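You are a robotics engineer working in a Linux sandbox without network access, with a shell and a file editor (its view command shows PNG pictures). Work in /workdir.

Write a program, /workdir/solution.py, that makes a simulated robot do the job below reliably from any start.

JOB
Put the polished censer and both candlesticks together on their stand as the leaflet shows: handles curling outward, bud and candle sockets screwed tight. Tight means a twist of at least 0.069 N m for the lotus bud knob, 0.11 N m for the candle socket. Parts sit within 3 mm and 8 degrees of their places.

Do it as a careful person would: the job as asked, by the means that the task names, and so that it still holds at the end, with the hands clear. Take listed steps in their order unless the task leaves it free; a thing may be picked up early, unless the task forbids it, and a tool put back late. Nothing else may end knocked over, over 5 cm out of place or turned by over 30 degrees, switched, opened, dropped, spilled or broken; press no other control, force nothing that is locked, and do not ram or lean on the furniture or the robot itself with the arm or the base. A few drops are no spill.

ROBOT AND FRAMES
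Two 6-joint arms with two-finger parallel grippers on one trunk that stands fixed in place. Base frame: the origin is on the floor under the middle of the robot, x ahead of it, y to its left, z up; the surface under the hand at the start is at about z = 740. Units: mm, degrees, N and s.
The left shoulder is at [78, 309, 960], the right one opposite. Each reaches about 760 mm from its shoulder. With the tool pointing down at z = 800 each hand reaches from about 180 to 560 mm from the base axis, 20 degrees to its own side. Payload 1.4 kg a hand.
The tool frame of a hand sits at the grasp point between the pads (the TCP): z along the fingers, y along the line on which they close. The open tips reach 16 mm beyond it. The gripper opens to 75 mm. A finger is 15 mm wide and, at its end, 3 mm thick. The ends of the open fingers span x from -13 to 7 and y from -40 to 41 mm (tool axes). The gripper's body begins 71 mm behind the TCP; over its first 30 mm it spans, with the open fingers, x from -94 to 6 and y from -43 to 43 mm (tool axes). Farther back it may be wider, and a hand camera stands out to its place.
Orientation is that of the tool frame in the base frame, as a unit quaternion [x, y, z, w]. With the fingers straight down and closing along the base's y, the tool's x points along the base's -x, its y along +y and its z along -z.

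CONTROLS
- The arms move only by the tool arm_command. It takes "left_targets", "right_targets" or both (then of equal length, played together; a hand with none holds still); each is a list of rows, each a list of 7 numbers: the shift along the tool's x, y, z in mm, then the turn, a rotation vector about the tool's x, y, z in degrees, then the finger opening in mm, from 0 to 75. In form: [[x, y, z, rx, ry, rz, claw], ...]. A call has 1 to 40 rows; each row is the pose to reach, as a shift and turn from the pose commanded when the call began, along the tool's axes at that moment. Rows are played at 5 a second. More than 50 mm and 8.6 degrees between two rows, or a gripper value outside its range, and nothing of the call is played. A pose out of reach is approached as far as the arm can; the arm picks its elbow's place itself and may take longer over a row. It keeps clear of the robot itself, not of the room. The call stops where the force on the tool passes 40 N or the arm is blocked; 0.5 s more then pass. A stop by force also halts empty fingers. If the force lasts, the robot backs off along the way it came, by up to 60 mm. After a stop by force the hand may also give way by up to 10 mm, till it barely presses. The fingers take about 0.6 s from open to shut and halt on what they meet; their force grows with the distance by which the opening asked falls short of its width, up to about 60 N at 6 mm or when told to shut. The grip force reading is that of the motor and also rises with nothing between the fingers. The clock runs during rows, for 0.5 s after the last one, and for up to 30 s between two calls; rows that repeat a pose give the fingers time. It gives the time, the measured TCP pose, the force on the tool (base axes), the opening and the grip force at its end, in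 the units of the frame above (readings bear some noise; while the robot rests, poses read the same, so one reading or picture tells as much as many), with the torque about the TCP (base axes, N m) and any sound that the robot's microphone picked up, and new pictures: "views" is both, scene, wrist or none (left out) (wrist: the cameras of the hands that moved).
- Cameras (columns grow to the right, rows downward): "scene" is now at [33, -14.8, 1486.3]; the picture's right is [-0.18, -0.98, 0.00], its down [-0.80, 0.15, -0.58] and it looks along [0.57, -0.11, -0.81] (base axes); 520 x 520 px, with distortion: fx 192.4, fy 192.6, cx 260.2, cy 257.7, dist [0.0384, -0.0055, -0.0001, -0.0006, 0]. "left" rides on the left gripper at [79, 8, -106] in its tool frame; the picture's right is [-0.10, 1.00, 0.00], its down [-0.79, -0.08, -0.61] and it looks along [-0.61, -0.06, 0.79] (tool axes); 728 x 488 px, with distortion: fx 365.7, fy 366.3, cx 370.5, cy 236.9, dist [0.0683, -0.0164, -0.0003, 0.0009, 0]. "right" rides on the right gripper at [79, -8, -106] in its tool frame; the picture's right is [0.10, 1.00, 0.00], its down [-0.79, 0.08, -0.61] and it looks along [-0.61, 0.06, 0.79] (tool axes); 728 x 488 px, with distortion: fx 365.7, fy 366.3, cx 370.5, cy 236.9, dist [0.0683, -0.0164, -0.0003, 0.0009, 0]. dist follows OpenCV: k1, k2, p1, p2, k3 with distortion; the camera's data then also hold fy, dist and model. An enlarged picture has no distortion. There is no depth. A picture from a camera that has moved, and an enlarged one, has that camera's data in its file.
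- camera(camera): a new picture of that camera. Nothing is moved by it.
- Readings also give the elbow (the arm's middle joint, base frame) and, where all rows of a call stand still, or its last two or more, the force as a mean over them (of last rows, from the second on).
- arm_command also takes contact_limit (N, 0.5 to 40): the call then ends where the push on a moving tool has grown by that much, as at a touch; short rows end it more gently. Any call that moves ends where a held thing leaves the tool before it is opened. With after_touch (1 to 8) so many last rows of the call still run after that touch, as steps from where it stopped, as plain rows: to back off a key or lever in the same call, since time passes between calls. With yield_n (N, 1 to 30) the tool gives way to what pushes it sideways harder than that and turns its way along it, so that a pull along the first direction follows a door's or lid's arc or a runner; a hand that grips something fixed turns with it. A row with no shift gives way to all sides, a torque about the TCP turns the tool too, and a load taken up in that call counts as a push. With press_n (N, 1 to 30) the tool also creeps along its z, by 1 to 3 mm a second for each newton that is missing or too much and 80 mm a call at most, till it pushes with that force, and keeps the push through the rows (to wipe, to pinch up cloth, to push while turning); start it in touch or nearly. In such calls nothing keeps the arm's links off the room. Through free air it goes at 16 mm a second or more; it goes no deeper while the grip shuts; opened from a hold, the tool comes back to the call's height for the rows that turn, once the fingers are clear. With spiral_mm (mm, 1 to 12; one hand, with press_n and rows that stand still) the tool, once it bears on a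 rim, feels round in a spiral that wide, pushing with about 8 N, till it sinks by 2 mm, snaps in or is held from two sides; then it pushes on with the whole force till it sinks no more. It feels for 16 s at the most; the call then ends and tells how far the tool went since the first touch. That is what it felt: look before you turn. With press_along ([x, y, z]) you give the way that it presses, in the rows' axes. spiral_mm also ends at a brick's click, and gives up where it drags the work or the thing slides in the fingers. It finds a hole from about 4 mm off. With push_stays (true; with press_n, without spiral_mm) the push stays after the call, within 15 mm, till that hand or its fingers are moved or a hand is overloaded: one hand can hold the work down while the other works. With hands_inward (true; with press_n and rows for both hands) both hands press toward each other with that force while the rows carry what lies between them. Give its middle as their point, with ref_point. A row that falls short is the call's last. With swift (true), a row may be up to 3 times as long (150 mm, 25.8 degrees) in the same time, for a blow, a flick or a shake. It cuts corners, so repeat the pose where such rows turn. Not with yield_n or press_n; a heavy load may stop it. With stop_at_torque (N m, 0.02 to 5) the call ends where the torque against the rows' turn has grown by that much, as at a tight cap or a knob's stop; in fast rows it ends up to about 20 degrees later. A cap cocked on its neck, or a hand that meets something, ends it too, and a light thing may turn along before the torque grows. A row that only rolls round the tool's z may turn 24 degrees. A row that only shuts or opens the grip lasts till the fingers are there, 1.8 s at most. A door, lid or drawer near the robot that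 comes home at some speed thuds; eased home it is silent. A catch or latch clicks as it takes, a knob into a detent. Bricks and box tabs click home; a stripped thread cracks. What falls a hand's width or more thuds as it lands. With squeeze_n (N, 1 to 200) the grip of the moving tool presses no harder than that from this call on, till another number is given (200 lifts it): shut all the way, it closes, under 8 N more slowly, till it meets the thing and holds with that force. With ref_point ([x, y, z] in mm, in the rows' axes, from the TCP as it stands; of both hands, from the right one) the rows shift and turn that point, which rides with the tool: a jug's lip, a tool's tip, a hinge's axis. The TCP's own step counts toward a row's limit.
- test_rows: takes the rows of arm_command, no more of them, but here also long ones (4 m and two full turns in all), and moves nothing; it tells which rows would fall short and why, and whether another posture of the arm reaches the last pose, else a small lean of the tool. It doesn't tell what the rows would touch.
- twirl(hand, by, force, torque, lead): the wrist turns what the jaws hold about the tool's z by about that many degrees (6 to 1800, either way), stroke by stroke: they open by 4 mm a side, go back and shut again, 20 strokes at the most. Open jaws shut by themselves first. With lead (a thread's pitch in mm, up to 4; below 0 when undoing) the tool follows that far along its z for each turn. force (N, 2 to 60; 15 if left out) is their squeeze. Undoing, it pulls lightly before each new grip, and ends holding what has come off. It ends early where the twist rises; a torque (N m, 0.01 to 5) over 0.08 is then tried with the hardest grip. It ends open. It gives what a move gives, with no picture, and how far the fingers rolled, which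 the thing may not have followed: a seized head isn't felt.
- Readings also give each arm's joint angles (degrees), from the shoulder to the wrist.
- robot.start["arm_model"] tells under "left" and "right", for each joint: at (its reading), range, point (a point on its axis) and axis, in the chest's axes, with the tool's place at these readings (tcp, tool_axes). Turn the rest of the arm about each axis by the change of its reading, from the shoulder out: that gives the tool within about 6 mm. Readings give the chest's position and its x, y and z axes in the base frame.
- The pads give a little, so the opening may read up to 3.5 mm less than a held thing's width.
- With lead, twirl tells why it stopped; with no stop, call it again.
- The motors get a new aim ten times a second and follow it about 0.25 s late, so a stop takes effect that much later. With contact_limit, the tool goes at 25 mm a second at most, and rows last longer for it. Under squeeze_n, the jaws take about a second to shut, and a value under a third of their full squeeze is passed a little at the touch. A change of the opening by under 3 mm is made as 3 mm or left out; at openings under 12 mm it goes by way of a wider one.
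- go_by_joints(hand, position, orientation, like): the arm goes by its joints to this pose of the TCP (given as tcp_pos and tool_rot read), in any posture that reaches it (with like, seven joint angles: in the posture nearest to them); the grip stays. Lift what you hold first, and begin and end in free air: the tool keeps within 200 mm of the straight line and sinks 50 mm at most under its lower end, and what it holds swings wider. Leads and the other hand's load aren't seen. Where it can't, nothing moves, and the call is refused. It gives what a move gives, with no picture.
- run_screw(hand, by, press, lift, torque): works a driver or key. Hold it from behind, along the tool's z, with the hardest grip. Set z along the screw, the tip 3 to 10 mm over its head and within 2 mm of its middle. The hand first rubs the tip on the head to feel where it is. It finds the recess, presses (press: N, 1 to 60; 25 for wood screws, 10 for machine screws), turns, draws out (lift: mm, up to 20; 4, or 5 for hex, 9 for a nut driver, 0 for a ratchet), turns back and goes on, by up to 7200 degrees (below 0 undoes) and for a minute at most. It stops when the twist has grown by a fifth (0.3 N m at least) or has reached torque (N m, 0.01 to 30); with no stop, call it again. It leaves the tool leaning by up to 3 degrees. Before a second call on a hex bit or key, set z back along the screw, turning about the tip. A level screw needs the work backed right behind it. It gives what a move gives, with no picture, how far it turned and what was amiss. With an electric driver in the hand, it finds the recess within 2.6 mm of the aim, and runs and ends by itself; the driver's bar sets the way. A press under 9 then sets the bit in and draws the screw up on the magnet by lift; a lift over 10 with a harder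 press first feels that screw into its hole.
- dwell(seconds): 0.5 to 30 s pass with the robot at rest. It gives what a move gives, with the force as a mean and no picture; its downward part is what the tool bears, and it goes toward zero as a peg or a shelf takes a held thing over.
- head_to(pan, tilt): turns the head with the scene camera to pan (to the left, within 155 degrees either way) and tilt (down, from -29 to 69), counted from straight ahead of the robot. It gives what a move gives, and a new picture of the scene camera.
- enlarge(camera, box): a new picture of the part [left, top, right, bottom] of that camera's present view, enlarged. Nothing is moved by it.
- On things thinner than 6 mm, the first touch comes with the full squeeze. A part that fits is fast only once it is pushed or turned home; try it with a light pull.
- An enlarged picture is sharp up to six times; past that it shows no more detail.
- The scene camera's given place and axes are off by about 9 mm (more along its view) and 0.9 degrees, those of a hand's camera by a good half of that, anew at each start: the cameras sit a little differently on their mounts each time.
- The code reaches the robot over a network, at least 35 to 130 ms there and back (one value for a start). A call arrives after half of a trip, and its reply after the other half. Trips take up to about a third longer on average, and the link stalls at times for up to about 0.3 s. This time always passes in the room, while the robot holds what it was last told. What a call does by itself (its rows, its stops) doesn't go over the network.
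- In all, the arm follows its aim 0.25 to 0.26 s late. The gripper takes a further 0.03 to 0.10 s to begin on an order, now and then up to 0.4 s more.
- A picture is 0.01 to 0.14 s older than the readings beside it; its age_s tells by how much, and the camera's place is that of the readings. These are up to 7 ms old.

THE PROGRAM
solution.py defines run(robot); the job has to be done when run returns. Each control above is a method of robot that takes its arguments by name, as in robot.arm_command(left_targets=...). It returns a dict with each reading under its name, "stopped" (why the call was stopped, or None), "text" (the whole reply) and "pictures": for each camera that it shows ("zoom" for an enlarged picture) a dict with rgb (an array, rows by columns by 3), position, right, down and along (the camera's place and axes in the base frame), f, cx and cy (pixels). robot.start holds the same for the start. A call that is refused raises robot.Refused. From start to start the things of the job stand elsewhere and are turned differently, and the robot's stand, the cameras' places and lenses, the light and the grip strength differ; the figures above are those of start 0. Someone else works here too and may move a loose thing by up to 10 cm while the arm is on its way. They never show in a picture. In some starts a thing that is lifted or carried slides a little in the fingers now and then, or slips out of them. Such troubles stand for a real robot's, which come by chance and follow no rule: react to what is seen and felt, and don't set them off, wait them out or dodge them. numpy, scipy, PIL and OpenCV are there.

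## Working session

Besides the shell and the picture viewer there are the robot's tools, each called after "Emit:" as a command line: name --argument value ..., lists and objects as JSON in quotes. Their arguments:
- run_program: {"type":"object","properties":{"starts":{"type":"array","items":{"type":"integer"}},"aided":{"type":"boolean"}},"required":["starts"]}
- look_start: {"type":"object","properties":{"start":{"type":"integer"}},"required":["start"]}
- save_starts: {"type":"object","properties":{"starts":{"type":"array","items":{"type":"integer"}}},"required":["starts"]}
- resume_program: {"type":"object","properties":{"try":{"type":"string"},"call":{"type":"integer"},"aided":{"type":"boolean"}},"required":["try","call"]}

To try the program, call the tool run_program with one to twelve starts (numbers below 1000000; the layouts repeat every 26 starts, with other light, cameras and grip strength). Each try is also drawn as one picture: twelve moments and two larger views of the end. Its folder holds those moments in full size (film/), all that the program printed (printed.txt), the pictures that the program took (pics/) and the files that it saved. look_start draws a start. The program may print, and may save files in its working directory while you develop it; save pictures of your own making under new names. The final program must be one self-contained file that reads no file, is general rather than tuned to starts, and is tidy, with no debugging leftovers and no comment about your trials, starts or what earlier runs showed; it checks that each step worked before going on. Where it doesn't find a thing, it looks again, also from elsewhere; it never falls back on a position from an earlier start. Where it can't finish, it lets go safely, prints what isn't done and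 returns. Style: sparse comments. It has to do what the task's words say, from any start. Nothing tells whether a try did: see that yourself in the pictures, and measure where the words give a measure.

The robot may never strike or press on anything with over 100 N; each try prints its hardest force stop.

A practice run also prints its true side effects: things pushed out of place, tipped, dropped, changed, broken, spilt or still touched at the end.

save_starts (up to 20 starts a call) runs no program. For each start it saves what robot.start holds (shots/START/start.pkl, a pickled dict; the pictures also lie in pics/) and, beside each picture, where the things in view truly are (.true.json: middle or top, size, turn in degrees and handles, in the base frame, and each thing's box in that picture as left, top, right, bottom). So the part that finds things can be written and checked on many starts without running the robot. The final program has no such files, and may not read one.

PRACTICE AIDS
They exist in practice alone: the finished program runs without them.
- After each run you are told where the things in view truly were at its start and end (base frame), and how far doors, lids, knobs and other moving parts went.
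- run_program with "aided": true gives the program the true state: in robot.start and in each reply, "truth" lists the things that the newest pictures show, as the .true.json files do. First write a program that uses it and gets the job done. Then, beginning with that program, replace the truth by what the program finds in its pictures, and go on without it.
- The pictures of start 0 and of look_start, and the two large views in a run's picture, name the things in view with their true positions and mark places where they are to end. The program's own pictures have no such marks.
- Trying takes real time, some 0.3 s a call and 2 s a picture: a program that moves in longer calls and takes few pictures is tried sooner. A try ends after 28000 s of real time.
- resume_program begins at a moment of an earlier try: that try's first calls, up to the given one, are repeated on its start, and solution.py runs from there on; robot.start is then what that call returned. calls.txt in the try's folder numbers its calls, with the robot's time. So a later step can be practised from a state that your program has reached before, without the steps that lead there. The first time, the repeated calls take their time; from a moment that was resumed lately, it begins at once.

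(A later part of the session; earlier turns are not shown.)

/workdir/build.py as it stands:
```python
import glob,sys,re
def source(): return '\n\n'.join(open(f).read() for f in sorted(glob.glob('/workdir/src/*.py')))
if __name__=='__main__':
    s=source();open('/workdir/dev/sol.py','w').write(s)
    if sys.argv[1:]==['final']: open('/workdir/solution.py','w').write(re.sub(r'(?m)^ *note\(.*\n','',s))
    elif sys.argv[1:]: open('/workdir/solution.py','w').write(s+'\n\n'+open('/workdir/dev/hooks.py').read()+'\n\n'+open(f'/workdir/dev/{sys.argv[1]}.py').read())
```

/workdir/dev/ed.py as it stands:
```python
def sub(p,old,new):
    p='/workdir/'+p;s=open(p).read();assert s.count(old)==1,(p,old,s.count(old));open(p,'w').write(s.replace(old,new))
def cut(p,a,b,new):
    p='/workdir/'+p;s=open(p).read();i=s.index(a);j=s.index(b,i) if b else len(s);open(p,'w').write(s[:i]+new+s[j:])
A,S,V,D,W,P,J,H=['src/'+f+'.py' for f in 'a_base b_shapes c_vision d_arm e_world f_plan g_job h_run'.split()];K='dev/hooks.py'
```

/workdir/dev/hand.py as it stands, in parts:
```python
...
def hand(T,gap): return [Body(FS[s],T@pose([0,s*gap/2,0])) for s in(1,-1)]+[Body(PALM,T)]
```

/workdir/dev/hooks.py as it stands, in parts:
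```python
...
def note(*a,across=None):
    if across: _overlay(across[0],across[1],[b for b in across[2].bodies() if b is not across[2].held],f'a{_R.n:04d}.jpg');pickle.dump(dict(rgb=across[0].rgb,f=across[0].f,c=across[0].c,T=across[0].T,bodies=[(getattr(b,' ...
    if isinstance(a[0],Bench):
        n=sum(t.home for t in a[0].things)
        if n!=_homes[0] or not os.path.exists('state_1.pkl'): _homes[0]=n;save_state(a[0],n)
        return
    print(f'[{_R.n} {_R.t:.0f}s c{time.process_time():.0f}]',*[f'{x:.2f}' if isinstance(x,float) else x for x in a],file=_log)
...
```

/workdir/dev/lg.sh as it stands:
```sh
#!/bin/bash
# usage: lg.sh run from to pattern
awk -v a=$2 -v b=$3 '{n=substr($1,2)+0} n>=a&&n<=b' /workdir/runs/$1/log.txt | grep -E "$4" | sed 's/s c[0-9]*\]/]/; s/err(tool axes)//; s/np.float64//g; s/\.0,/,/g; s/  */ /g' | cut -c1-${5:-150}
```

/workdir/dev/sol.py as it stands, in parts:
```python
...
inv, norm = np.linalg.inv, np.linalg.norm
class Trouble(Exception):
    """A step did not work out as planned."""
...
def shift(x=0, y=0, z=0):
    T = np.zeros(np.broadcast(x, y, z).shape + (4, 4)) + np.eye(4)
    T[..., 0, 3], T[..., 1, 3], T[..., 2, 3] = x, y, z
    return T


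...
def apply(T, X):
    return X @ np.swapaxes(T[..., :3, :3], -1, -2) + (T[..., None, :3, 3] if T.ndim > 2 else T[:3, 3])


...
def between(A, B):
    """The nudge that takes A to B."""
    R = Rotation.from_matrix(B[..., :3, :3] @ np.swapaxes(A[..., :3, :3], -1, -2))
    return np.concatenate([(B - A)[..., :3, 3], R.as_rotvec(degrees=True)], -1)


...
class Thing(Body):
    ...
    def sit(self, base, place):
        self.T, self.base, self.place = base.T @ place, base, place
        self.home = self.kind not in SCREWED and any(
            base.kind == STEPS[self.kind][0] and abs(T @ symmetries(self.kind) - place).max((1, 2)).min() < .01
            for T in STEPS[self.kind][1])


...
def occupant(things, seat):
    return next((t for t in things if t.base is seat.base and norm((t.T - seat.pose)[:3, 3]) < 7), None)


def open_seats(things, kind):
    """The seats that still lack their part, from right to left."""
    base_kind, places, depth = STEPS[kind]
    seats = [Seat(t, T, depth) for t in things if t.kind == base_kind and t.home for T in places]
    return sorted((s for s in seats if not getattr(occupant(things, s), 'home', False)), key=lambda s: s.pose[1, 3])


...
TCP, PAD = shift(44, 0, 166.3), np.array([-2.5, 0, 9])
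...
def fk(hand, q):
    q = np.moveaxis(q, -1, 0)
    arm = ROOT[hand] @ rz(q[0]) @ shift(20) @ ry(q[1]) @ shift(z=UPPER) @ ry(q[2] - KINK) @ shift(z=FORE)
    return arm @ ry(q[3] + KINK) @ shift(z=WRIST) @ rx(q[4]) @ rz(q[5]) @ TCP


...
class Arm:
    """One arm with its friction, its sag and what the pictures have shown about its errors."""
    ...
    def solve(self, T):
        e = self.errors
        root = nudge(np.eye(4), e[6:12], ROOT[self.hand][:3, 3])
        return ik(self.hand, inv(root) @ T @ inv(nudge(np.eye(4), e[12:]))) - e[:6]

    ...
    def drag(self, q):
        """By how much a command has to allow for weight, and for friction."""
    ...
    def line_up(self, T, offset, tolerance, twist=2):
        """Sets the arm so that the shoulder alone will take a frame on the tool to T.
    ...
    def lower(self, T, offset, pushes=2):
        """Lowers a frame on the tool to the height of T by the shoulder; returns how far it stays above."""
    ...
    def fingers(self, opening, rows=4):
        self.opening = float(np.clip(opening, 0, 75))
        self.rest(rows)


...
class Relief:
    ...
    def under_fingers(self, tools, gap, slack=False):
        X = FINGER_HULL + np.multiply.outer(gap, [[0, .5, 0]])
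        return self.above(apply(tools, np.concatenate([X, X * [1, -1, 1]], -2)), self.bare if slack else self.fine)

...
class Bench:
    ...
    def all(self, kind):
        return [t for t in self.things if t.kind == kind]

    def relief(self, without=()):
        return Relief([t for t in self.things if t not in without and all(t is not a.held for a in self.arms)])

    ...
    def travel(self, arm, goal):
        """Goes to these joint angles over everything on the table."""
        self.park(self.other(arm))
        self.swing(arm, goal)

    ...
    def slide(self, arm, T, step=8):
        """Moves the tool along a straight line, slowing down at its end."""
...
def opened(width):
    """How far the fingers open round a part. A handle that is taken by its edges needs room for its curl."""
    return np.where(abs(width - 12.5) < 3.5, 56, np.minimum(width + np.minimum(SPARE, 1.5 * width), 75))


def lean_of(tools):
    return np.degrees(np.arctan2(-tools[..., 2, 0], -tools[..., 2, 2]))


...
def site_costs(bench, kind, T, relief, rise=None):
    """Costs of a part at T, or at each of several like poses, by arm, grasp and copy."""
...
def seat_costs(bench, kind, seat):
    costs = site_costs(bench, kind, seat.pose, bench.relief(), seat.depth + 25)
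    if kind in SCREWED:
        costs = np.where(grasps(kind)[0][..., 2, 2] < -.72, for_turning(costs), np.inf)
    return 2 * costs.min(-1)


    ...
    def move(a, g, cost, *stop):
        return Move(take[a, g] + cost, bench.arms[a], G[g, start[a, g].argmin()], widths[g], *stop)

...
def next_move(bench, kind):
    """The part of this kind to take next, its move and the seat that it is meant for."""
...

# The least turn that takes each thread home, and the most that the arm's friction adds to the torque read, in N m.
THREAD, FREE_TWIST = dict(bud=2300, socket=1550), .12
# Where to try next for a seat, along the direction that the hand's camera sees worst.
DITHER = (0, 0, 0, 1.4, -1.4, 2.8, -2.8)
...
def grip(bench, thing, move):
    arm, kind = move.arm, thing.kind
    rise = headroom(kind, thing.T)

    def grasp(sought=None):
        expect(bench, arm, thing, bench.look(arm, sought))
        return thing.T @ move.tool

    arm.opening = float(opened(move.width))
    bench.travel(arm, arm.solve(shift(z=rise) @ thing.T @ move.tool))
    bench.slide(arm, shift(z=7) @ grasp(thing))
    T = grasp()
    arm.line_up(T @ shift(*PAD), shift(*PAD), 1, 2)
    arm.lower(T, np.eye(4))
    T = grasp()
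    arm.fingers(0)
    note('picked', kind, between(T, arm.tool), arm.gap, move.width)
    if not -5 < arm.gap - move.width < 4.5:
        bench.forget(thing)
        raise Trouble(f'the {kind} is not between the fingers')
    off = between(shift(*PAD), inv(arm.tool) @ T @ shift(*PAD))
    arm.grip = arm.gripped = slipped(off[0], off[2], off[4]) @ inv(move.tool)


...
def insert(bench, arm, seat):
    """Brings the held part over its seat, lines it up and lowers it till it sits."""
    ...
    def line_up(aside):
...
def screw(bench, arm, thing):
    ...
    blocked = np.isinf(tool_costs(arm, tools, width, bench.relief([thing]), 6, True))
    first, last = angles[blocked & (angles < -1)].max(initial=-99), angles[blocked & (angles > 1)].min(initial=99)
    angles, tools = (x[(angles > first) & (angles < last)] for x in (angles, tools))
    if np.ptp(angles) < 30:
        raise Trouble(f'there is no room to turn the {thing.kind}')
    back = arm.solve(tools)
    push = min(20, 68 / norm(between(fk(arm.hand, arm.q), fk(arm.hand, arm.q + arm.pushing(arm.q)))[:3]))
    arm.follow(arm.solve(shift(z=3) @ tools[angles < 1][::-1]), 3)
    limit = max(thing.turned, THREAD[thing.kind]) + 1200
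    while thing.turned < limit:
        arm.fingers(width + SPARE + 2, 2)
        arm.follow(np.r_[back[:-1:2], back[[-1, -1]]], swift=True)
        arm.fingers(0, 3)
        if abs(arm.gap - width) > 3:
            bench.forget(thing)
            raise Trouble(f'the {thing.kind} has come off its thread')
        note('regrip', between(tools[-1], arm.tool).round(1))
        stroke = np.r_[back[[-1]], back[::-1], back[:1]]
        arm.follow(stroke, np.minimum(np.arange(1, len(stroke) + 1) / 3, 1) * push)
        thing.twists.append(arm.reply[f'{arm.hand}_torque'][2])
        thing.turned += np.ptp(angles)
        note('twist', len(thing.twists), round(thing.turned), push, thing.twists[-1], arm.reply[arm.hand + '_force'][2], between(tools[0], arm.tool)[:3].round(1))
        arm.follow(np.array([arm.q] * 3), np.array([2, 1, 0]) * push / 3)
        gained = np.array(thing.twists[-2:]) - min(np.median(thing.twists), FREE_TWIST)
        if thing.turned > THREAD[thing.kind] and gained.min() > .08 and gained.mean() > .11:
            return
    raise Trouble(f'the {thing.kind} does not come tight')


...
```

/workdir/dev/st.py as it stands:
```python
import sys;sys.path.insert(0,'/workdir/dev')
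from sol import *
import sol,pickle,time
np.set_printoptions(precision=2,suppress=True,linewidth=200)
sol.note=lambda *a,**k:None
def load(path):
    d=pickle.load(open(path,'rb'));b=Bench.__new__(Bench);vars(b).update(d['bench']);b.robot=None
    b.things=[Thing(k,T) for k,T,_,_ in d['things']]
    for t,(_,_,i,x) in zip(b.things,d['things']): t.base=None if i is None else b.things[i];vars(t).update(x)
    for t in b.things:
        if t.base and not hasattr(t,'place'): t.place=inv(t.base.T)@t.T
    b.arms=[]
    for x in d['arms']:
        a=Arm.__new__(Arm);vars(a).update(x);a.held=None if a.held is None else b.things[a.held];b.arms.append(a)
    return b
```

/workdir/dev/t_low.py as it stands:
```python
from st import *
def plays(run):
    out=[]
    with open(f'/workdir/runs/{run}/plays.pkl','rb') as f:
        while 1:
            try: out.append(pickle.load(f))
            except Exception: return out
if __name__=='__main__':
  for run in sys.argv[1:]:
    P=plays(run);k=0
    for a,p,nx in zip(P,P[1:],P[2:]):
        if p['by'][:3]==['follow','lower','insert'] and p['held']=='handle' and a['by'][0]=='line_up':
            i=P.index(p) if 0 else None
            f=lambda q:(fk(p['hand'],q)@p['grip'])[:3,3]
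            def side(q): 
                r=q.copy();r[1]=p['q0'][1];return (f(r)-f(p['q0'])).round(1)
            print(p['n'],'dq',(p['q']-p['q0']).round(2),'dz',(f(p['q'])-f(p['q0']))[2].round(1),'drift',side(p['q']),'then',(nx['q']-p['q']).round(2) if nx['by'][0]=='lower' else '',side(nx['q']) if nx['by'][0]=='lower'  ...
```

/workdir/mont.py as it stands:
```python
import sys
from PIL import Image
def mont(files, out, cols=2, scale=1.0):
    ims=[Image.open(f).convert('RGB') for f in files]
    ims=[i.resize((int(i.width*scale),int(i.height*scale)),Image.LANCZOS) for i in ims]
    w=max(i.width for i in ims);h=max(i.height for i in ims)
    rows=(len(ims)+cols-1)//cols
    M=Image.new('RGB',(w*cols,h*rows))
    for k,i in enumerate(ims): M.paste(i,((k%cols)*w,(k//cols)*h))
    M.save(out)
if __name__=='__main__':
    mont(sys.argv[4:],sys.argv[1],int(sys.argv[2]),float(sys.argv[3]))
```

```bash
cd /workdir && for s in 16 18 19; do echo == $s; grep -E "twist" runs/048_start$s/log.txt | awk '{if($5==1)printf "\n"; printf "%s ", $8}'; echo; done; ls runs/048_start17 | grep -vE "jpg|pkl"; tail -5 runs/048_start17/calls.txt
```

```text
== 16

0.06 0.06 0.04 0.02 0.06 0.05 0.06 0.02 0.02 0.04 0.05 0.05 0.00 0.18 0.24 
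0.01 0.03 0.06 0.04 0.03 0.01 0.04 0.02 0.25 0.25 0.23 
0.02 0.08 0.03 0.06 0.03 0.08 0.01 0.04 0.26 0.29 0.34 
== 18

0.08 0.11 0.08 0.06 0.06 0.07 0.09 0.06 0.08 0.09 0.04 0.05 0.05 0.26 0.30 
0.05 0.07 0.05 0.07 0.10 0.05 0.07 0.10 0.17 0.33 0.31 
0.08 0.09 0.12 0.07 0.06 0.09 0.08 0.11 0.23 0.36 0.31 
== 19

0.09 0.08 0.05 0.07 0.06 0.05 0.08 0.06 0.02 0.05 0.02 0.04 0.02 0.03 0.17 0.16 
0.04 0.06 0.07 0.05 0.05 0.07 0.05 0.05 0.28 0.37 0.39 
0.04 0.01 0.05 0.06 0.08 0.06 0.04 0.03 0.18 0.25 0.26 
calls.txt
film
film.png
log.txt
pics
printed.txt
solution.py
1011 1763.7 s enlarge
1012 1763.8 s enlarge
1013 1763.9 s enlarge
1014 1764.0 s enlarge
1015 1764.2 s enlarge
```

```bash
cd /workdir && python - <<'E'
import glob,re
import numpy as np
for f in sorted(glob.glob('runs/04[1-8]_*/log.txt')):
    cur=[];kind=None;out=[]
    for l in open(f):
        w=l.split()
        if len(w)>4 and w[3]=='bring': kind=w[4];hand=w[5]
        if len(w)>7 and w[3]=='twist': cur.append((float(w[6]),float(w[7]),int(w[5])))
        if len(w)>4 and w[3] in('DONE','TROUBLE') and cur:
            t=[c[1] for c in cur];base=min(np.median(t),.12)
            out.append(f'{kind[:3]}{hand[0]} p{cur[-1][0]:.0f} n{len(cur)} {cur[-1][2]} b{base:.2f} g{np.mean(t[-2:])-base:.2f}'+('!' if w[3]=='TROUBLE' else ''));cur=[]
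    if out: print(f[5:17],' | '.join(out))
E
```

```text
041_start1/l budl p20 n15 2310 b0.09 g0.15 | socr p17 n11 1694 b0.08 g0.24 | socl p20 n11 1694 b0.12 g0.19
041_start4/l budr p19 n15 2310 b0.03 g0.21 | socr p18 n11 1694 b0.03 g0.29
041_start6/l budl p20 n15 2310 b0.06 g0.21 | socl p18 n11 1694 b0.07 g0.21 | socl p20 n11 1694 b0.06 g0.29
041_start8/l budl p17 n15 2310 b0.08 g0.15 | socr p20 n11 1694 b0.05 g0.29 | socl p20 n11 1694 b0.06 g0.23
043_start0/l budl p20 n15 2310 b0.06 g0.23 | socr p18 n11 1694 b0.07 g0.24 | socl p20 n11 1694 b0.06 g0.26
043_start11/ budr p18 n15 2310 b0.09 g0.19
043_start12/ budl p17 n15 2310 b0.06 g0.18 | socl p20 n11 1694 b0.05 g0.28 | socl p20 n11 1694 b0.06 g0.27
043_start14/ budr p15 n15 2310 b0.09 g0.15 | socr p20 n11 1694 b0.11 g0.26 | socl p20 n11 1694 b0.01 g0.27
047_start11/ budr p17 n15 2310 b0.08 g0.18 | socr p20 n11 1694 b0.10 g0.27 | socl p20 n11 1694 b0.03 g0.30
047_start13/ budl p20 n15 2310 b0.09 g0.21 | socl p18 n11 1694 b0.11 g0.22 | socl p20 n11 1694 b0.10 g0.24
047_start2/l budl p15 n15 2310 b0.06 g0.16
047_start5/l budl p20 n15 2310 b0.11 g0.16 | socr p18 n11 1694 b0.07 g0.24 | socl p20 n11 1694 b0.11 g0.26
048_start16/ budl p16 n15 2310 b0.05 g0.16 | socr p12 n11 1694 b0.04 g0.20 | socl p20 n11 1694 b0.06 g0.26
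048_start17/ budr p11 n23 3542 b0.09 g0.05! | budl p11 n8 4774 b0.12 g0.02! | budl p19 n2 5082 b0.12 g0.12 | socr p20 n11 1694 b0.07 g0.23 | socl p18 n11 1694 b0.07 g0.26
048_start18/ budr p18 n15 2310 b0.08 g0.20 | socr p20 n11 1694 b0.07 g0.25 | socl p20 n11 1694 b0.09 g0.24
048_start19/ budr p12 n16 2352 b0.06 g0.11 | socr p20 n11 1694 b0.06 g0.32 | socl p16 n11 1694 b0.06 g0.20
```

```bash
cd /workdir && dev/lg.sh 048_start16 0 2000 "bring handle|TROUBLE|DONE handle|TEXT|survey g|set down|picked handle" 170; echo; dev/lg.sh 048_start19 0 2000 "bring handle|TROUBLE|DONE handle|TEXT|survey g|set down|picked handle" 170; for s in 16 17 18 19; do grep -c "entry" runs/048_start$s/log.txt; grep -cE "seated|DONE (bud|socket)" runs/048_start$s/log.txt; done
```

```text
[15 11] survey gone [] new ['leaf', 'bloc', 'stan', 'hand', 'hand', 'sock', 'foot', 'foot', 'stem', 'bowl', 'plin', 'bud', 'dish', 'lid', 'sock', 'dish', 'stem'] missing 
[62 94] set down [-3.01 0.07 -0.19 -0.21 0.56 0.2 ] 0 0 5.77 [ 450. -150. 740.]
[85 145] set down [-2.48 -0.96 0.85 -0.17 0.71 -0.02] 0 3 6.34 [510. 390. 740.]
[202 316] set down [-2.75 -1.06 -0.09 -0.42 0.55 0.04] 0 6 10.06 [ 360. -150. 740.]
[219 346] TROUBLE the left arm stopped in row 5 (left hand): the held thing left the tool; the commanded pose is now the measured one []
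[236 363] survey gone [] new ['bud'] missing []
[344 596] bring handle left 10.20 [646.39 385.52 778.4 ] True
[355 614] picked handle [-0.66 -0.46 -1.26 0.03 0.31 0.67] 5.20 6
[391 666] DONE handle 0.57 0.07 []
[391 666] bring handle left 2.54 [473.58 112.37 843.1 ] False
[404 691] picked handle [ 0.45 0.07 -1.24 0.04 0.82 -0.89] 5.50 6
[442 741] DONE handle 0.65 0.87 []
[442 741] TROUBLE no handle is within reach []
[457 760] survey gone [] new [] missing []
[457 760] TROUBLE no handle is within reach []
[468 765] survey gone [] new [] missing []
[486 799] set down [-2.22 -1.32 0.4 -0.53 1. 0.04] 0 3 5.77 [390. 450. 740.]
[489 804] bring handle left 31.24 [625.3 438.33 778.4 ] True
[498 816] picked handle [ 0.23 -0.63 -0.33 0. 0.5 1.29] 5.20 6
[536 866] DONE handle 0.56 0.09 []
[536 866] bring handle left 23.64 [474.37 112.24 843.1 ] False
[549 887] picked handle [ 0.16 0.29 -0.57 -0.1 0.5 -0.88] 5.50 6
[579 929] DONE handle 0.67 0.75 []
[639 1033] set down [ 0.67 -0.09 3.87 0.11 -0.14 -0. ] 0 3 6.75 [300. -30. 740.]
[837 1338] set down [-2.67 -2.7 -0.81 -0.8 0.97 -0.01] 0 3 15.58 [307.49 -72.97 750.91]
[860 1383] set down [ 0.15 3.08 0.78 0.8 0.16 -0.07] 0 1 10.26 [300. 0. 740.]
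[966 1604] set down [-2.44 -0.91 -0.24 -0.25 0.6 -0.13] 0 3 16.56 [462.97 352.51 750.91]
[988 1641] set down [-2.32 -1.88 1.24 -0.49 0.58 0.12] 0 1 9.38 [420. 330. 740.]
[1084 1826] survey gone [] new [] missing []

[15 12] survey gone [] new ['leaf', 'bloc', 'stan', 'hand', 'hand', 'foot', 'bowl', 'stem', 'foot', 'sock', 'dish', 'plin', 'bud', 'sock', 'dish', 'stem', 'lid'] missing 
[64 96] set down [-1.46 0.04 0.1 0.24 0.54 0.13] 0 0 6.28 [570. 330. 740.]
[87 140] set down [-1.82 0.2 -0.03 0.21 0.58 -0.05] 0 0 6.58 [ 480. -360. 740.]
[112 178] set down [-2.34 -0.13 0.96 -0.13 0.79 0.17] 0 0 0.36 [400. 80. 740.]
[126 189] survey gone [] new [] missing []
[250 360] set down [-3.37 0.7 -2.08 0.16 1.04 -0.11] 0 1 9.74 [ 420. -420. 740.]
[365 599] bring handle left 1.63 [578.72 214.22 778.4 ] False
[386 632] picked handle [25.92 -1.21 34.89 0.56 -6.11 -1.51] 0.00 6
[386 632] TROUBLE the handle is not between the fingers []
[402 644] survey gone [] new ['hand'] missing []
[402 644] bring handle left 2.10 [579.15 213.86 778.4 ] False
[415 664] picked handle [ 0.13 -0.76 -2.72 0.21 0.25 2.23] 5.30 6
[446 709] DONE handle 0.60 0.85 []
[446 709] bring handle left 2.71 [581.89 156.23 778.4 ] False
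[457 731] picked handle [-0.66 0.54 -1.21 0.26 0.18 -1.01] 5.50 6
[489 772] DONE handle 0.57 0.94 []
[732 1117] set down [-0.14 1.1 1.99 0.18 0.03 0.25] 0 4 6.87 [ 390. -330. 740.]
[831 1316] set down [-2.27 -1.03 -0.51 -0.3 0.42 0.22] 0 3 16.29 [492.97 -82.51 750.91]
[851 1348] set down [-4.3 -0.95 -0.73 -0.08 1.24 0.18] 0 1 10.45 [ 360. -180. 740.]
[954 1545] survey gone [] new [] missing []
32
16
28
14
30
15
28
14
```

```bash
cd /workdir && dev/lg.sh 048_start19 365 420 "." 170; python - <<'E'
import sys;sys.path.insert(0,'dev')
from t_low import *
for p in plays('048_start19'):
    if 366<=p['n']<=387: print(p['n'],p['by'][:2],'aim-q',(p['aims'][-1]-p['q']).round(1),'dq',(p['q']-p['q0']).round(1),np.round(p['force'],0),p['gap'])
E
ls runs/048_start19/o03[678]*
```

```text
[365 599] look right True d [-0.6 0.5 0.5 0.2 -0.1 0.2] bloc0.66/1.0 stan0.85/1.0 hand0.68/0.9 hand0.68/0.9 foot0.66/1.0 bowl0.62/0.9 stem0.68/0.9 foot0.70/1.0 bud0.67/0.
[365 599] DONE bud 0.67 0.56 []
[365 599] STATE 5
[365 599] bring handle left 1.63 [578.72 214.22 778.4 ] False
[370 613] look left True d [ 0.3 -1. 0.7 -0.1 0.1 -0.1] bloc0.86/1.0 hand0.50/0.8 hand0.66/1.0 stem0.75/1.0
[372 616] look left True d [ 0. 0.2 1.2 0.1 -0.1 0. ] bloc0.81/1.0 hand0.58/0.9 hand0.47/0.8 stem0.79/0.9
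[385 630] look left True d [-0.3 -0.2 -0.2 0.1 0. -0.1] bloc0.32/0.5 hand0.16/0.0 hand0.34/0.6 stem0.78/0.9
[386 632] picked handle [25.92 -1.21 34.89 0.56 -6.11 -1.51] 0.00 6
[386 632] TROUBLE the handle is not between the fingers []
[402 644] inspect bowl 799 0.53 0.47 0.54 [-0. -0. -0.2 -0. -0.6 -0.4]
[402 644] inspect plinth 836 0.55 0.51 0.59 [ 0. -0. 0.7 -0.6 -0.9 1.3]
[402 644] inspect bud 127 0.34 0.08 0.53 [-0.1 0.1 -1.8 -0.5 -0.5 -0. ]
[402 644] inspect lid 370 0.36 0.33 0.73 [-0.1 0.1 -2.1 -0.3 -0.5 -0. ]
[402 644] survey gone [] new ['hand'] missing []
[402 644] bring handle left 2.10 [579.15 213.86 778.4 ] False
[405 652] look left True d [ 0.3 -0.2 -1.1 -0.2 0.1 0.1] bloc0.72/1.0 hand0.51/0.8 stem0.75/1.0 sock0.71/1.0 hand0.60/1.0
[407 654] look left True d [0. 0.5 0.3 0. 0. 0. ] bloc0.58/0.9 hand0.61/0.9 stem0.77/0.9 hand0.67/1.0
[414 662] look left True d [ 0. -0. -0. -0.1 0. -0. ] bloc0.58/0.9 hand0.63/0.9 stem0.75/0.9 hand0.65/1.0
[415 664] picked handle [ 0.13 -0.76 -2.72 0.21 0.25 2.23] 5.30 6
[417 665] look left True d [-0.4 0.3 -0.9 0. 0. 0. ] bloc0.59/1.0 hand0.55/0.9 stem0.77/1.0
[417 665] fits 124.83 0.74 [-0.1 -0.3 -0.4 0.4 0. -0.2] 117.86 0.75 [ 0.1 -0.4 -0.8 0.9 0.3 -0.1]
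[417 665] held handle gap 5.3 None tilt 0 None
[420 674] look left True d [ 1.4 -0.1 0.1 0. -0.1 0.1] stan0.80/0.9 bud0.50/0.4 sock0.52/0.8 dish0.59/0.7 lid0.83/0.9
[420 674] fits 111.69 0.67 [ 0.2 -0.3 -0.3 0.5 0.4 -0.3] 113.26 0.67 [ 0.2 -0.4 -0.5 0.5 0.4 -0.3]
[420 674] held handle gap 5.3 None tilt 1 None
[420 674] viewpoint right 2097 46.09 44.40 367.75 [ 45. -17. 116. 60. 7. 79.] [0.97 0.56 1.1 ]
366 ['follow', 'swing'] aim-q [-0.7 -0.9  0.9 -0.8 -0.7 -0.8] dq [-115.4  -61.6   80.9  -13.8  -20.8  -71.4] [ 3. -3.  3.] 33.9
368 ['follow', 'swing'] aim-q [ 0.2  1.6  0.3 -0.7 -0.6 -0.5] dq [-72.4  51.3 -42.1 -22.1  -6.5 -13.6] [-0.  0.  2.] 14.5
371 ['follow', 'slide'] aim-q [ 0.8  3.2  2.6 -3.   0.4  0.8] dq [ 0.7  1.2  3.1 -5.8  0.7  1.3] [ 2. -3. 13.] 14.5
373 ['line_up', 'grip'] aim-q [-0.  -0.1  0.1 -0.9 -0.2  0.1] dq [ 0.3 -0.2 -0.2 -0.2 -0.2 -0.1] [ 4. -1.  2.] 14.5
374 ['line_up', 'grip'] aim-q [ 0.  -0.2 -0.  -0.7 -0.  -0. ] dq [ 0.   0.  -0.1  0.   0.   0. ] [ 1. -1.  0.] 14.5
375 ['line_up', 'grip'] aim-q [ 0.  -0.2 -0.1 -0.6 -0.   0. ] dq [ 0. -0. -0.  0.  0. -0.] [ 0. -0.  0.] 14.5
376 ['line_up', 'grip'] aim-q [ 0.  -0.2 -0.1 -0.6 -0.   0. ] dq [ 0. -0.  0. -0.  0. -0.] [ 2. -0.  1.] 14.5
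377 ['line_up', 'grip'] aim-q [ 0.  -0.2 -0.1 -0.4 -0.  -0. ] dq [ 0.  -0.   0.  -0.2 -0.   0. ] [ 3. -1.  1.] 14.5
378 ['line_up', 'grip'] aim-q [ 0.  -0.2 -0.1 -0.5 -0.   0. ] dq [ 0. -0. -0.  0.  0. -0.] [ 2. -1.  0.] 14.5
379 ['line_up', 'grip'] aim-q [ 0.  -0.2 -0.1 -0.5 -0.   0. ] dq [ 0.  0. -0.  0.  0. -0.] [ 3. -0.  1.] 14.5
380 ['line_up', 'grip'] aim-q [ 0.  -0.2 -0.1 -0.4 -0.  -0. ] dq [ 0.  0. -0. -0. -0.  0.] [-2.  0.  0.] 14.5
381 ['line_up', 'grip'] aim-q [ 0.  -0.2 -0.1 -0.  -0.  -0. ] dq [ 0.   0.  -0.  -0.4 -0.   0. ] [-0. -0. -0.] 14.5
382 ['follow', 'lower'] aim-q [ 0.   4.4  1.3 -0.7  0.2 -0. ] dq [ 0.   1.1 -1.4  0.6 -0.2  0. ] [-8.  2. 11.] 14.5
383 ['lower', 'grip'] aim-q [ 0.   4.5  1.4  0.9  0.4 -0. ] dq [ 0.   0.2 -0.2 -1.6 -0.2  0. ] [-7.  1. 10.] 14.5
384 ['lower', 'grip'] aim-q [ 0.   4.6  1.5  2.8  0.7 -0. ] dq [ 0.   0.3 -0.  -1.8 -0.3 -0. ] [-2.  0. 10.] 14.5
386 ['rest', 'fingers'] aim-q [ 0.  -0.1  0.2 -0.2  0.7 -0.1] dq [ 0.  -0.1 -0.3  0.1 -0.7  0.1] [-1.  1.  1.] 0.0
runs/048_start19/o0365.jpg
runs/048_start19/o0370.jpg
runs/048_start19/o0372.jpg
runs/048_start19/o0385.jpg
```

```bash
cd /workdir && python mont.py /tmp/m.jpg 2 0.8 runs/048_start19/o0370.jpg runs/048_start19/o0372.jpg runs/048_start19/o0385.jpg runs/048_start19/o0407.jpg
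```

```text
(no output)
```

View /tmp/m.jpg

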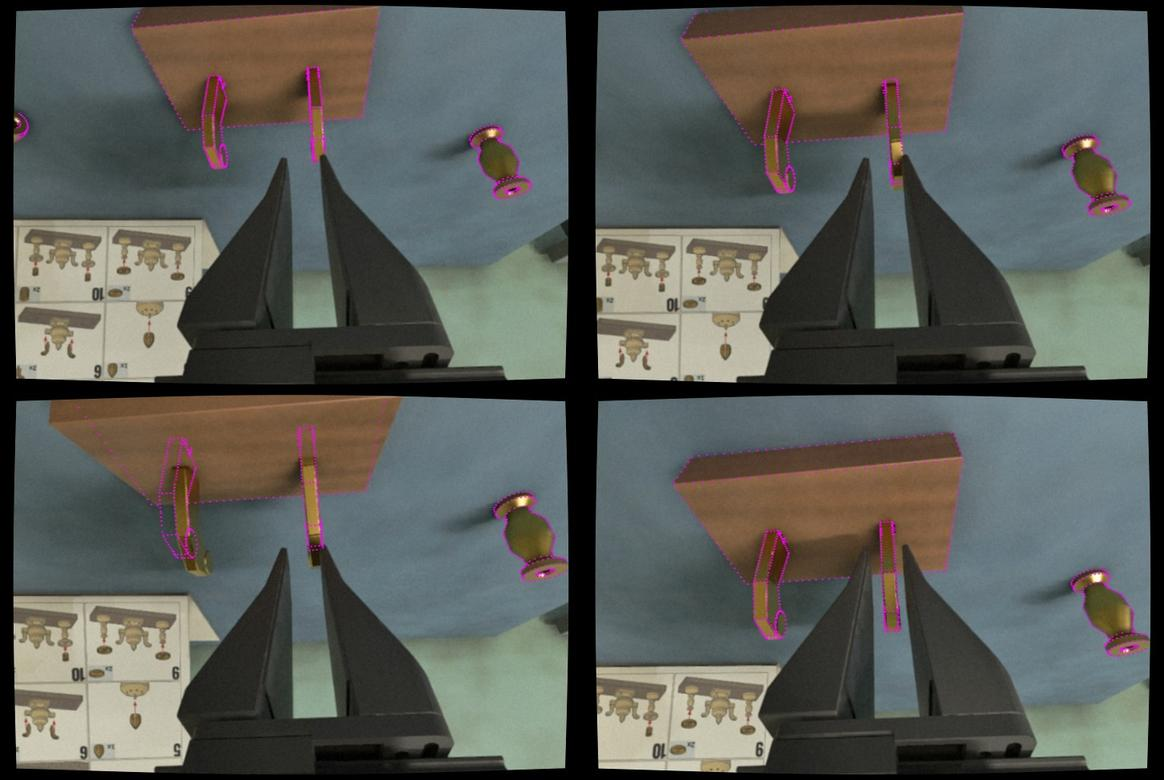

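```bash
cd /workdir && python - <<'E'
import sys;sys.path.insert(0,'dev')
from ed import *
sub(P,"costs = site_costs(bench, kind, seat.pose, bench.relief(), seat.depth + 25)","costs = site_costs(bench, kind, seat.pose, bench.relief([occupant(bench.things, seat)]), seat.depth + 25)")
sub(J,"""# The least turn that takes each thread home, and the most that the arm's friction adds to the torque read, in N m.
THREAD, FREE_TWIST = dict(bud=2300, socket=1550), .12
""","""# The least turn that takes each thread home; its tight twist, and the most that the arm's friction adds to that, in N m.
THREAD, TIGHT, FREE_TWIST = dict(bud=2300, socket=1550), dict(bud=.069, socket=.11), .12
""")
sub(J,"THREAD[thing.kind]) + 1200","THREAD[thing.kind]) + 900")
sub(J,"""        gained = np.array(thing.twists[-2:]) - min(np.median(thing.twists), FREE_TWIST)
        if thing.turned > THREAD[thing.kind] and gained.min() > .08 and gained.mean() > .11:""","""        gained = (np.array(thing.twists[-2:]) - min(np.median(thing.twists[:8]), FREE_TWIST)) / TIGHT[thing.kind]
        if thing.turned > THREAD[thing.kind] and gained.min() > 1.2 and gained.mean() > 1.6:""")
cut(J,"    arm.opening = float(opened(move.width))","    arm.fingers(0)","""    gaps = np.minimum(opened(move.width) + (10, 5, 0), 75)
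    room = bench.relief([thing]).under_fingers(thing.T @ move.tool, gaps)
    arm.opening = float(gaps[np.argmax(room > min(room[-1], 5) - .5)])
    bench.travel(arm, arm.solve(shift(z=rise) @ thing.T @ move.tool))
    T = grasp(thing)
    if abs(apply(inv(T), apply(arm.tool, PAD) - (0, 0, rise))[1]) > (arm.opening - move.width) / 2 - 4:
        arm.line_up(shift(z=rise) @ T @ shift(*PAD), shift(*PAD), 1.5, 4)
    bench.slide(arm, shift(z=7) @ T)
    if (arm.tool - T)[2, 3] > 19:
        raise Trouble(f'the fingers do not pass the {kind}')
    T = grasp()
    arm.line_up(T @ shift(*PAD), shift(*PAD), 1, 2)
    arm.lower(T, np.eye(4))
    T = grasp()
""")
E
python - <<'E'
import sys;sys.path.insert(0,'/workdir/dev')
from t_low import *
import glob
v=[]
for run in ['048_start16','048_start17','048_start18','048_start19','047_start5','047_start11','047_start13','047_start2']:
    for p in plays(run):
        if p['by'][:3]==['follow','slide','grip']:
            A=Arm.__new__(Arm);A.hand=p['hand'];A.held=None
            sag,fr=A.drag(p['q']);d=between(fk(p['hand'],p['aims'][-1]-sag),fk(p['hand'],p['q']))
            v.append((d[2],p['force'][2],run,p['n']))
print(len(v));print(np.percentile([x[0] for x in v],[0,5,50,95]));print(sorted(v)[-6:])
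E
```

```text
188
[-13.     5.65  12.97  19.51]
[(np.float64(21.01813122915621), 2.0, '048_start19', 495), (np.float64(21.40109892176872), 1.9, '048_start16', 348), (np.float64(21.71860553905333), 2.8, '047_start11', 616), (np.float64(21.86385574533881), 3.5, '048_start16', 625), (np.float64(23.82249633450897), 3.7, '047_start5', 844), (np.float64(40.044370964760674), 12.8, '048_start19', 371)]
```

```bash
cd /workdir && python - <<'E'
import sys;sys.path.insert(0,'dev')
from ed import *
sub(J,"""        arm.line_up(shift(z=rise) @ T @ shift(*PAD), shift(*PAD), 1.5, 4)
""","""        note('hover', between(shift(z=rise) @ T, arm.tool))
        bench.slide(arm, shift(z=rise) @ T)
        arm.line_up(shift(z=rise) @ T @ shift(*PAD), shift(*PAD), 1.5, 4)
""")
E
OPENBLAS_NUM_THREADS=1 python build.py x1 && cd dev && OPENBLAS_NUM_THREADS=1 python - <<'E'
from st import *
b=load('/workdir/runs/048_start17/state_4.pkl');b.setbacks=0
bud=b.all('bud')[0];seat=open_seats(b.things,'bud')[0]
t,m,s=next_move(b,'bud');print(m.cost,m.arm.hand)
gaps=np.minimum(opened(m.width)+(10,5,0),75);room=b.relief([t]).under_fingers(t.T@m.tool,gaps);print(gaps,room,gaps[np.argmax(room>min(room[-1],5)-.5)])
bud.sit(seat.base,seat.T);t,m,s=next_move(b,'bud');print(m.cost,m.arm.hand,lean_of(t.T@m.tool))
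E
```

```text
13.660813073898655 right
[45. 40. 35.] [3.32 3.32 3.32] 45.0
0.09990385777944866 left 10.000034171274498
```

Emit:
run_program --starts '[20,21,22,23,24,25]'

```text
start 20: the program ran to its end; ended at 1705 s after 1045 calls; force stops 0; side effects: none; picture: runs/049_start20/film.png
truly, at the start (base frame, mm): altar stand middle [492.0, 141.0, 752.0], turned -99.0 degrees; censer plinth middle [363.0, -87.0, 751.0], turned 180.0 degrees; censer bowl middle [472.0, -330.0, 774.0], turned 94.0 degrees; censer lid middle [364.0, 157.0, 758.0], turned -46.0 degrees; censer handle middle [594.0, 442.0, 779.0], turned -27.0 degrees; candlestick foot middle [375.0, 295.0, 794.0], turned 96.0 degrees; candlestick stem middle [457.0, 378.0, 767.0], turned 22.0 degrees; wax dish middle [666.0, 79.0, 746.0], turned 76.0 degrees; censer handle middle [568.0, 392.0, 779.0], turned -27.0 degrees; candlestick foot middle [636.0, -4.0, 794.0], turned -139.0 degrees; candlestick stem middle [500.0, -231.0, 767.0], turned -140.0 degrees; wax dish middle [331.0, -312.0, 746.0], turned -96.0 degrees; lotus bud knob middle [508.0, -150.0, 750.0], turned -172.0 degrees; candle socket middle [634.0, 168.0, 751.0], turned -168.0 degrees; candle socket middle [524.0, -98.0, 751.0], turned 99.0 degrees; handle block middle [572.0, 422.0, 751.0], turned -117.0 degrees
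truly, at the end (base frame, mm): altar stand middle [452.0, 156.0, 752.0], turned -121.0 degrees; censer plinth middle [452.0, 156.0, 769.0], turned -121.0 degrees; censer bowl middle [452.0, 156.0, 807.0], turned 59.0 degrees; censer lid middle [452.0, 155.0, 854.0], turned 140.0 degrees; censer handle middle [480.0, 201.0, 843.0], turned 58.0 degrees; candlestick foot middle [392.0, 57.0, 812.0], turned 153.0 degrees; candlestick stem middle [392.0, 57.0, 819.0], turned 50.0 degrees; wax dish middle [511.0, 255.0, 853.0], turned -154.0 degrees; censer handle middle [424.0, 110.0, 843.0], turned -121.0 degrees; candlestick foot middle [511.0, 255.0, 812.0], turned -27.0 degrees; candlestick stem middle [511.0, 254.0, 819.0], turned -2.0 degrees; wax dish middle [392.0, 57.0, 853.0], turned 26.0 degrees; lotus bud knob middle [452.0, 155.0, 879.0], turned 61.0 degrees; candle socket middle [511.0, 255.0, 872.0], turned -53.0 degrees; candle socket middle [392.0, 57.0, 872.0], turned -77.0 degrees
The set is assembled.

start 21: the program ran to its end; ended at 1657 s after 950 calls; force stops 0; side effects: none; picture: runs/049_start21/film.png
truly, at the start (base frame, mm): altar stand middle [454.0, -100.0, 752.0], turned -99.0 degrees; censer plinth middle [582.0, -52.0, 751.0], turned -111.0 degrees; censer bowl middle [492.0, -442.0, 774.0], turned 23.0 degrees; censer lid middle [581.0, 54.0, 758.0], turned 167.0 degrees; censer handle middle [520.0, 271.0, 779.0], turned -21.0 degrees; candlestick foot middle [368.0, 171.0, 794.0], turned 103.0 degrees; candlestick stem middle [486.0, 104.0, 767.0], turned -103.0 degrees; wax dish middle [636.0, 306.0, 746.0], turned 17.0 degrees; censer handle middle [500.0, 219.0, 779.0], turned -21.0 degrees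; candlestick foot middle [592.0, -172.0, 794.0], turned -157.0 degrees; candlestick stem middle [613.0, -486.0, 767.0], turned 125.0 degrees; wax dish middle [461.0, -326.0, 746.0], turned 46.0 degrees; lotus bud knob middle [402.0, -548.0, 750.0], turned 159.0 degrees; candle socket middle [451.0, 365.0, 751.0], turned -2.0 degrees; handle block middle [501.0, 248.0, 751.0], turned -111.0 degrees
truly, at the end (base frame, mm): altar stand middle [364.0, 157.0, 752.0], turned -83.0 degrees; censer plinth middle [364.0, 157.0, 769.0], turned -83.0 degrees; censer bowl middle [364.0, 157.0, 807.0], turned 96.0 degrees; censer lid middle [364.0, 158.0, 854.0], turned -63.0 degrees; censer handle middle [358.0, 211.0, 843.0], turned 97.0 degrees; candlestick foot middle [378.0, 44.0, 812.0], turned 132.0 degrees; candlestick stem middle [378.0, 44.0, 819.0], turned -17.0 degrees; wax dish middle [349.0, 272.0, 853.0], turned 94.0 degrees; censer handle middle [370.0, 104.0, 843.0], turned -83.0 degrees; candlestick foot middle [349.0, 272.0, 812.0], turned -31.0 degrees; candlestick stem middle [350.0, 272.0, 819.0], turned -81.0 degrees; wax dish middle [378.0, 44.0, 853.0], turned 163.0 degrees; lotus bud knob middle [364.0, 158.0, 879.0], turned 173.0 degrees; candle socket middle [378.0, 44.0, 872.0], turned 55.0 degrees; candle socket middle [349.0, 272.0, 872.0], turned 78.0 degrees
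the plinth is not where it was
The set is assembled.

start 22: the program ran to its end; ended at 437 s after 260 calls; force stops 0; side effects: none; picture: runs/049_start22/film.png
truly, at the start (base frame, mm): altar stand middle [317.0, -106.0, 752.0], turned -89.0 degrees; censer plinth middle [208.0, -273.0, 751.0], turned -173.0 degrees; censer bowl middle [426.0, -406.0, 774.0], turned 144.0 degrees; censer lid middle [196.0, -139.0, 758.0], turned 173.0 degrees; censer handle middle [413.0, 212.0, 779.0], turned 17.0 degrees; candlestick foot middle [534.0, 52.0, 794.0], turned -31.0 degrees; candlestick stem middle [254.0, 178.0, 767.0], turned -113.0 degrees; wax dish middle [378.0, 344.0, 746.0], turned -135.0 degrees; censer handle middle [429.0, 158.0, 779.0], turned 17.0 degrees; candlestick foot middle [340.0, -556.0, 794.0], turned 51.0 degrees; candlestick stem middle [405.0, -202.0, 767.0], turned -106.0 degrees; wax dish middle [308.0, -365.0, 746.0], turned -177.0 degrees; lotus bud knob middle [401.0, 61.0, 750.0], turned 2.0 degrees; candle socket middle [192.0, 42.0, 751.0], turned 81.0 degrees; candle socket middle [417.0, -105.0, 751.0], turned 168.0 degrees; handle block middle [412.0, 182.0, 751.0], turned -73.0 degrees
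truly, at the end (base frame, mm): altar stand middle [317.0, -106.0, 752.0], turned -89.0 degrees; censer plinth middle [208.0, -273.0, 751.0], turned -173.0 degrees; censer bowl middle [426.0, -406.0, 774.0], turned 144.0 degrees; censer lid middle [196.0, -139.0, 758.0], turned 173.0 degrees; censer handle middle [413.0, 212.0, 779.0], turned 17.0 degrees; candlestick foot middle [534.0, 52.0, 794.0], turned -31.0 degrees; candlestick stem middle [254.0, 178.0, 767.0], turned -113.0 degrees; wax dish middle [378.0, 344.0, 746.0], turned -135.0 degrees; censer handle middle [429.0, 158.0, 779.0], turned 17.0 degrees; candlestick foot middle [340.0, -556.0, 794.0], turned 51.0 degrees; candlestick stem middle [405.0, -202.0, 767.0], turned -106.0 degrees; wax dish middle [308.0, -365.0, 746.0], turned -177.0 degrees; lotus bud knob middle [401.0, 61.0, 750.0], turned 2.0 degrees; candle socket middle [192.0, 42.0, 751.0], turned 81.0 degrees; candle socket middle [417.0, -105.0, 751.0], turned 168.0 degrees
the plinth is not where it was
no plinth is within reach
no plinth is within reach
the left arm fell short
nothing can be pushed into the open
the left arm fell short
the left arm fell short
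nothing can be pushed into the open
the left arm fell short
the left arm fell short
nothing can be pushed into the open
the left arm fell short
the bud is not where it was
Not in place: plinth, bowl, lid, bud, handle, foot, stem, dish, socket

start 23: the program ran to its end; ended at 1463 s after 866 calls; force stops 0; side effects: none; picture: runs/049_start23/film.png
truly, at the start (base frame, mm): altar stand middle [385.0, -50.0, 752.0], turned -90.0 degrees; censer plinth middle [384.0, 183.0, 751.0], turned 144.0 degrees; censer bowl middle [506.0, -409.0, 774.0], turned 118.0 degrees; censer lid middle [501.0, 91.0, 758.0], turned 155.0 degrees; censer handle middle [405.0, 362.0, 779.0], turned 11.0 degrees; candlestick foot middle [259.0, 163.0, 794.0], turned 4.0 degrees; candlestick stem middle [474.0, 195.0, 767.0], turned 107.0 degrees; wax dish middle [557.0, -95.0, 746.0], turned -98.0 degrees; censer handle middle [415.0, 307.0, 779.0], turned 11.0 degrees; candlestick foot middle [539.0, -262.0, 794.0], turned 101.0 degrees; candlestick stem middle [342.0, -433.0, 767.0], turned 165.0 degrees; wax dish middle [416.0, -260.0, 746.0], turned 21.0 degrees; lotus bud knob middle [479.0, -81.0, 750.0], turned -109.0 degrees; candle socket middle [308.0, 289.0, 751.0], turned -11.0 degrees; candle socket middle [309.0, -284.0, 751.0], turned -74.0 degrees; handle block middle [400.0, 333.0, 751.0], turned -79.0 degrees
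truly, at the end (base frame, mm): altar stand middle [385.0, -50.0, 752.0], turned -90.0 degrees; censer plinth middle [385.0, -50.0, 769.0], turned 89.0 degrees; censer bowl middle [385.0, -50.0, 807.0], turned 88.0 degrees; censer lid middle [386.0, -49.0, 854.0], turned -67.0 degrees; censer handle middle [384.0, -103.0, 843.0], turned -91.0 degrees; candlestick foot middle [386.0, 66.0, 812.0], turned 123.0 degrees; candlestick stem middle [386.0, 65.0, 819.0], turned 156.0 degrees; wax dish middle [385.0, 65.0, 853.0], turned -22.0 degrees; censer handle middle [387.0, 4.0, 843.0], turned 89.0 degrees; candlestick foot middle [384.0, -165.0, 812.0], turned -142.0 degrees; candlestick stem middle [385.0, -165.0, 819.0], turned -40.0 degrees; wax dish middle [384.0, -165.0, 853.0], turned 148.0 degrees; lotus bud knob middle [386.0, -49.0, 879.0], turned -84.0 degrees; candle socket middle [386.0, 66.0, 872.0], turned 99.0 degrees; candle socket middle [384.0, -165.0, 872.0], turned -82.0 degrees; handle block middle [399.0, 332.0, 751.0], turned -79.0 degrees
The set is assembled.

start 24: the program ran to its end; ended at 1730 s after 1034 calls; force stops 0; side effects: none; picture: runs/049_start24/film.png
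truly, at the start (base frame, mm): altar stand middle [390.0, -197.0, 752.0], turned 89.0 degrees; censer plinth middle [412.0, 198.0, 751.0], turned 65.0 degrees; censer bowl middle [583.0, -255.0, 774.0], turned -47.0 degrees; censer lid middle [281.0, -56.0, 758.0], turned 173.0 degrees; censer handle middle [562.0, 369.0, 779.0], turned -32.0 degrees; candlestick foot middle [257.0, 315.0, 794.0], turned 117.0 degrees; candlestick stem middle [429.0, 393.0, 767.0], turned 151.0 degrees; wax dish middle [587.0, 226.0, 746.0], turned 32.0 degrees; censer handle middle [532.0, 322.0, 779.0], turned -32.0 degrees; candlestick foot middle [559.0, 4.0, 794.0], turned -14.0 degrees; candlestick stem middle [581.0, -64.0, 767.0], turned -58.0 degrees; wax dish middle [280.0, -199.0, 746.0], turned -89.0 degrees; lotus bud knob middle [303.0, 78.0, 750.0], turned 57.0 degrees; candle socket middle [593.0, 133.0, 751.0], turned 67.0 degrees; candle socket middle [485.0, -316.0, 751.0], turned -112.0 degrees; handle block middle [538.0, 351.0, 751.0], turned -122.0 degrees
truly, at the end (base frame, mm): altar stand middle [412.0, 106.0, 752.0], turned 82.0 degrees; censer plinth middle [412.0, 107.0, 769.0], turned 82.0 degrees; censer bowl middle [412.0, 107.0, 807.0], turned 81.0 degrees; censer lid middle [412.0, 107.0, 854.0], turned -3.0 degrees; censer handle middle [421.0, 160.0, 843.0], turned 81.0 degrees; candlestick foot middle [396.0, -7.0, 812.0], turned 64.0 degrees; wax dish middle [428.0, 221.0, 853.0], turned 72.0 degrees; censer handle middle [403.0, 54.0, 843.0], turned -98.0 degrees; candlestick foot middle [428.0, 221.0, 812.0], turned 95.0 degrees; candlestick stem middle [428.0, 221.0, 819.0], turned 27.0 degrees; wax dish middle [396.0, -7.0, 853.0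], turned -42.0 degrees; lotus bud knob middle [412.0, 107.0, 879.0], turned -67.0 degrees; candle socket middle [396.0, -7.0, 872.0], turned -55.0 degrees; candle socket middle [428.0, 221.0, 872.0], turned -88.0 degrees
the bud is not where it was
the left arm stopped in row 6 (left hand): the held thing left the tool; the commanded pose is now the measured one
the socket is not where it was
The set is assembled.

start 25: the program ran to its end; ended at 1466 s after 909 calls; force stops 0; side effects: none; picture: runs/049_start25/film.png
truly, at the start (base frame, mm): altar stand middle [485.0, -50.0, 752.0], turned -90.0 degrees; censer plinth middle [573.0, 164.0, 751.0], turned -125.0 degrees; censer bowl middle [605.0, -410.0, 774.0], turned -97.0 degrees; censer lid middle [665.0, -285.0, 758.0], turned -86.0 degrees; censer handle middle [570.0, 333.0, 779.0], turned 0.0 degrees; candlestick foot middle [380.0, 341.0, 794.0], turned 127.0 degrees; candlestick stem middle [469.0, 245.0, 767.0], turned -172.0 degrees; wax dish middle [342.0, 150.0, 746.0], turned 61.0 degrees; censer handle middle [570.0, 277.0, 779.0], turned 0.0 degrees; candlestick foot middle [616.0, -6.0, 794.0], turned -176.0 degrees; candlestick stem middle [340.0, -206.0, 767.0], turned 105.0 degrees; wax dish middle [350.0, -425.0, 746.0], turned -22.0 degrees; lotus bud knob middle [351.0, -97.0, 750.0], turned 67.0 degrees; candle socket middle [656.0, 369.0, 751.0], turned -35.0 degrees; candle socket middle [608.0, -186.0, 751.0], turned -37.0 degrees; handle block middle [560.0, 305.0, 751.0], turned -90.0 degrees
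truly, at the end (base frame, mm): altar stand middle [415.0, 40.0, 752.0], turned -108.0 degrees; censer plinth middle [415.0, 39.0, 769.0], turned -108.0 degrees; censer bowl middle [415.0, 40.0, 807.0], turned -109.0 degrees; censer lid middle [414.0, 39.0, 854.0], turned -40.0 degrees; censer handle middle [397.0, -11.0, 843.0], turned -108.0 degrees; candlestick foot middle [380.0, -69.0, 812.0], turned -162.0 degrees; candlestick stem middle [450.0, 150.0, 819.0], turned -126.0 degrees; wax dish middle [449.0, 150.0, 853.0], turned 74.0 degrees; censer handle middle [433.0, 90.0, 843.0], turned 70.0 degrees; candlestick foot middle [450.0, 150.0, 812.0], turned -105.0 degrees; wax dish middle [380.0, -70.0, 853.0], turned 123.0 degrees; lotus bud knob middle [414.0, 39.0, 879.0], turned 6.0 degrees; candle socket middle [450.0, 150.0, 872.0], turned -24.0 degrees; candle socket middle [380.0, -69.0, 872.0], turned 18.0 degrees
the plinth is not between the fingers
The set is assembled.
```

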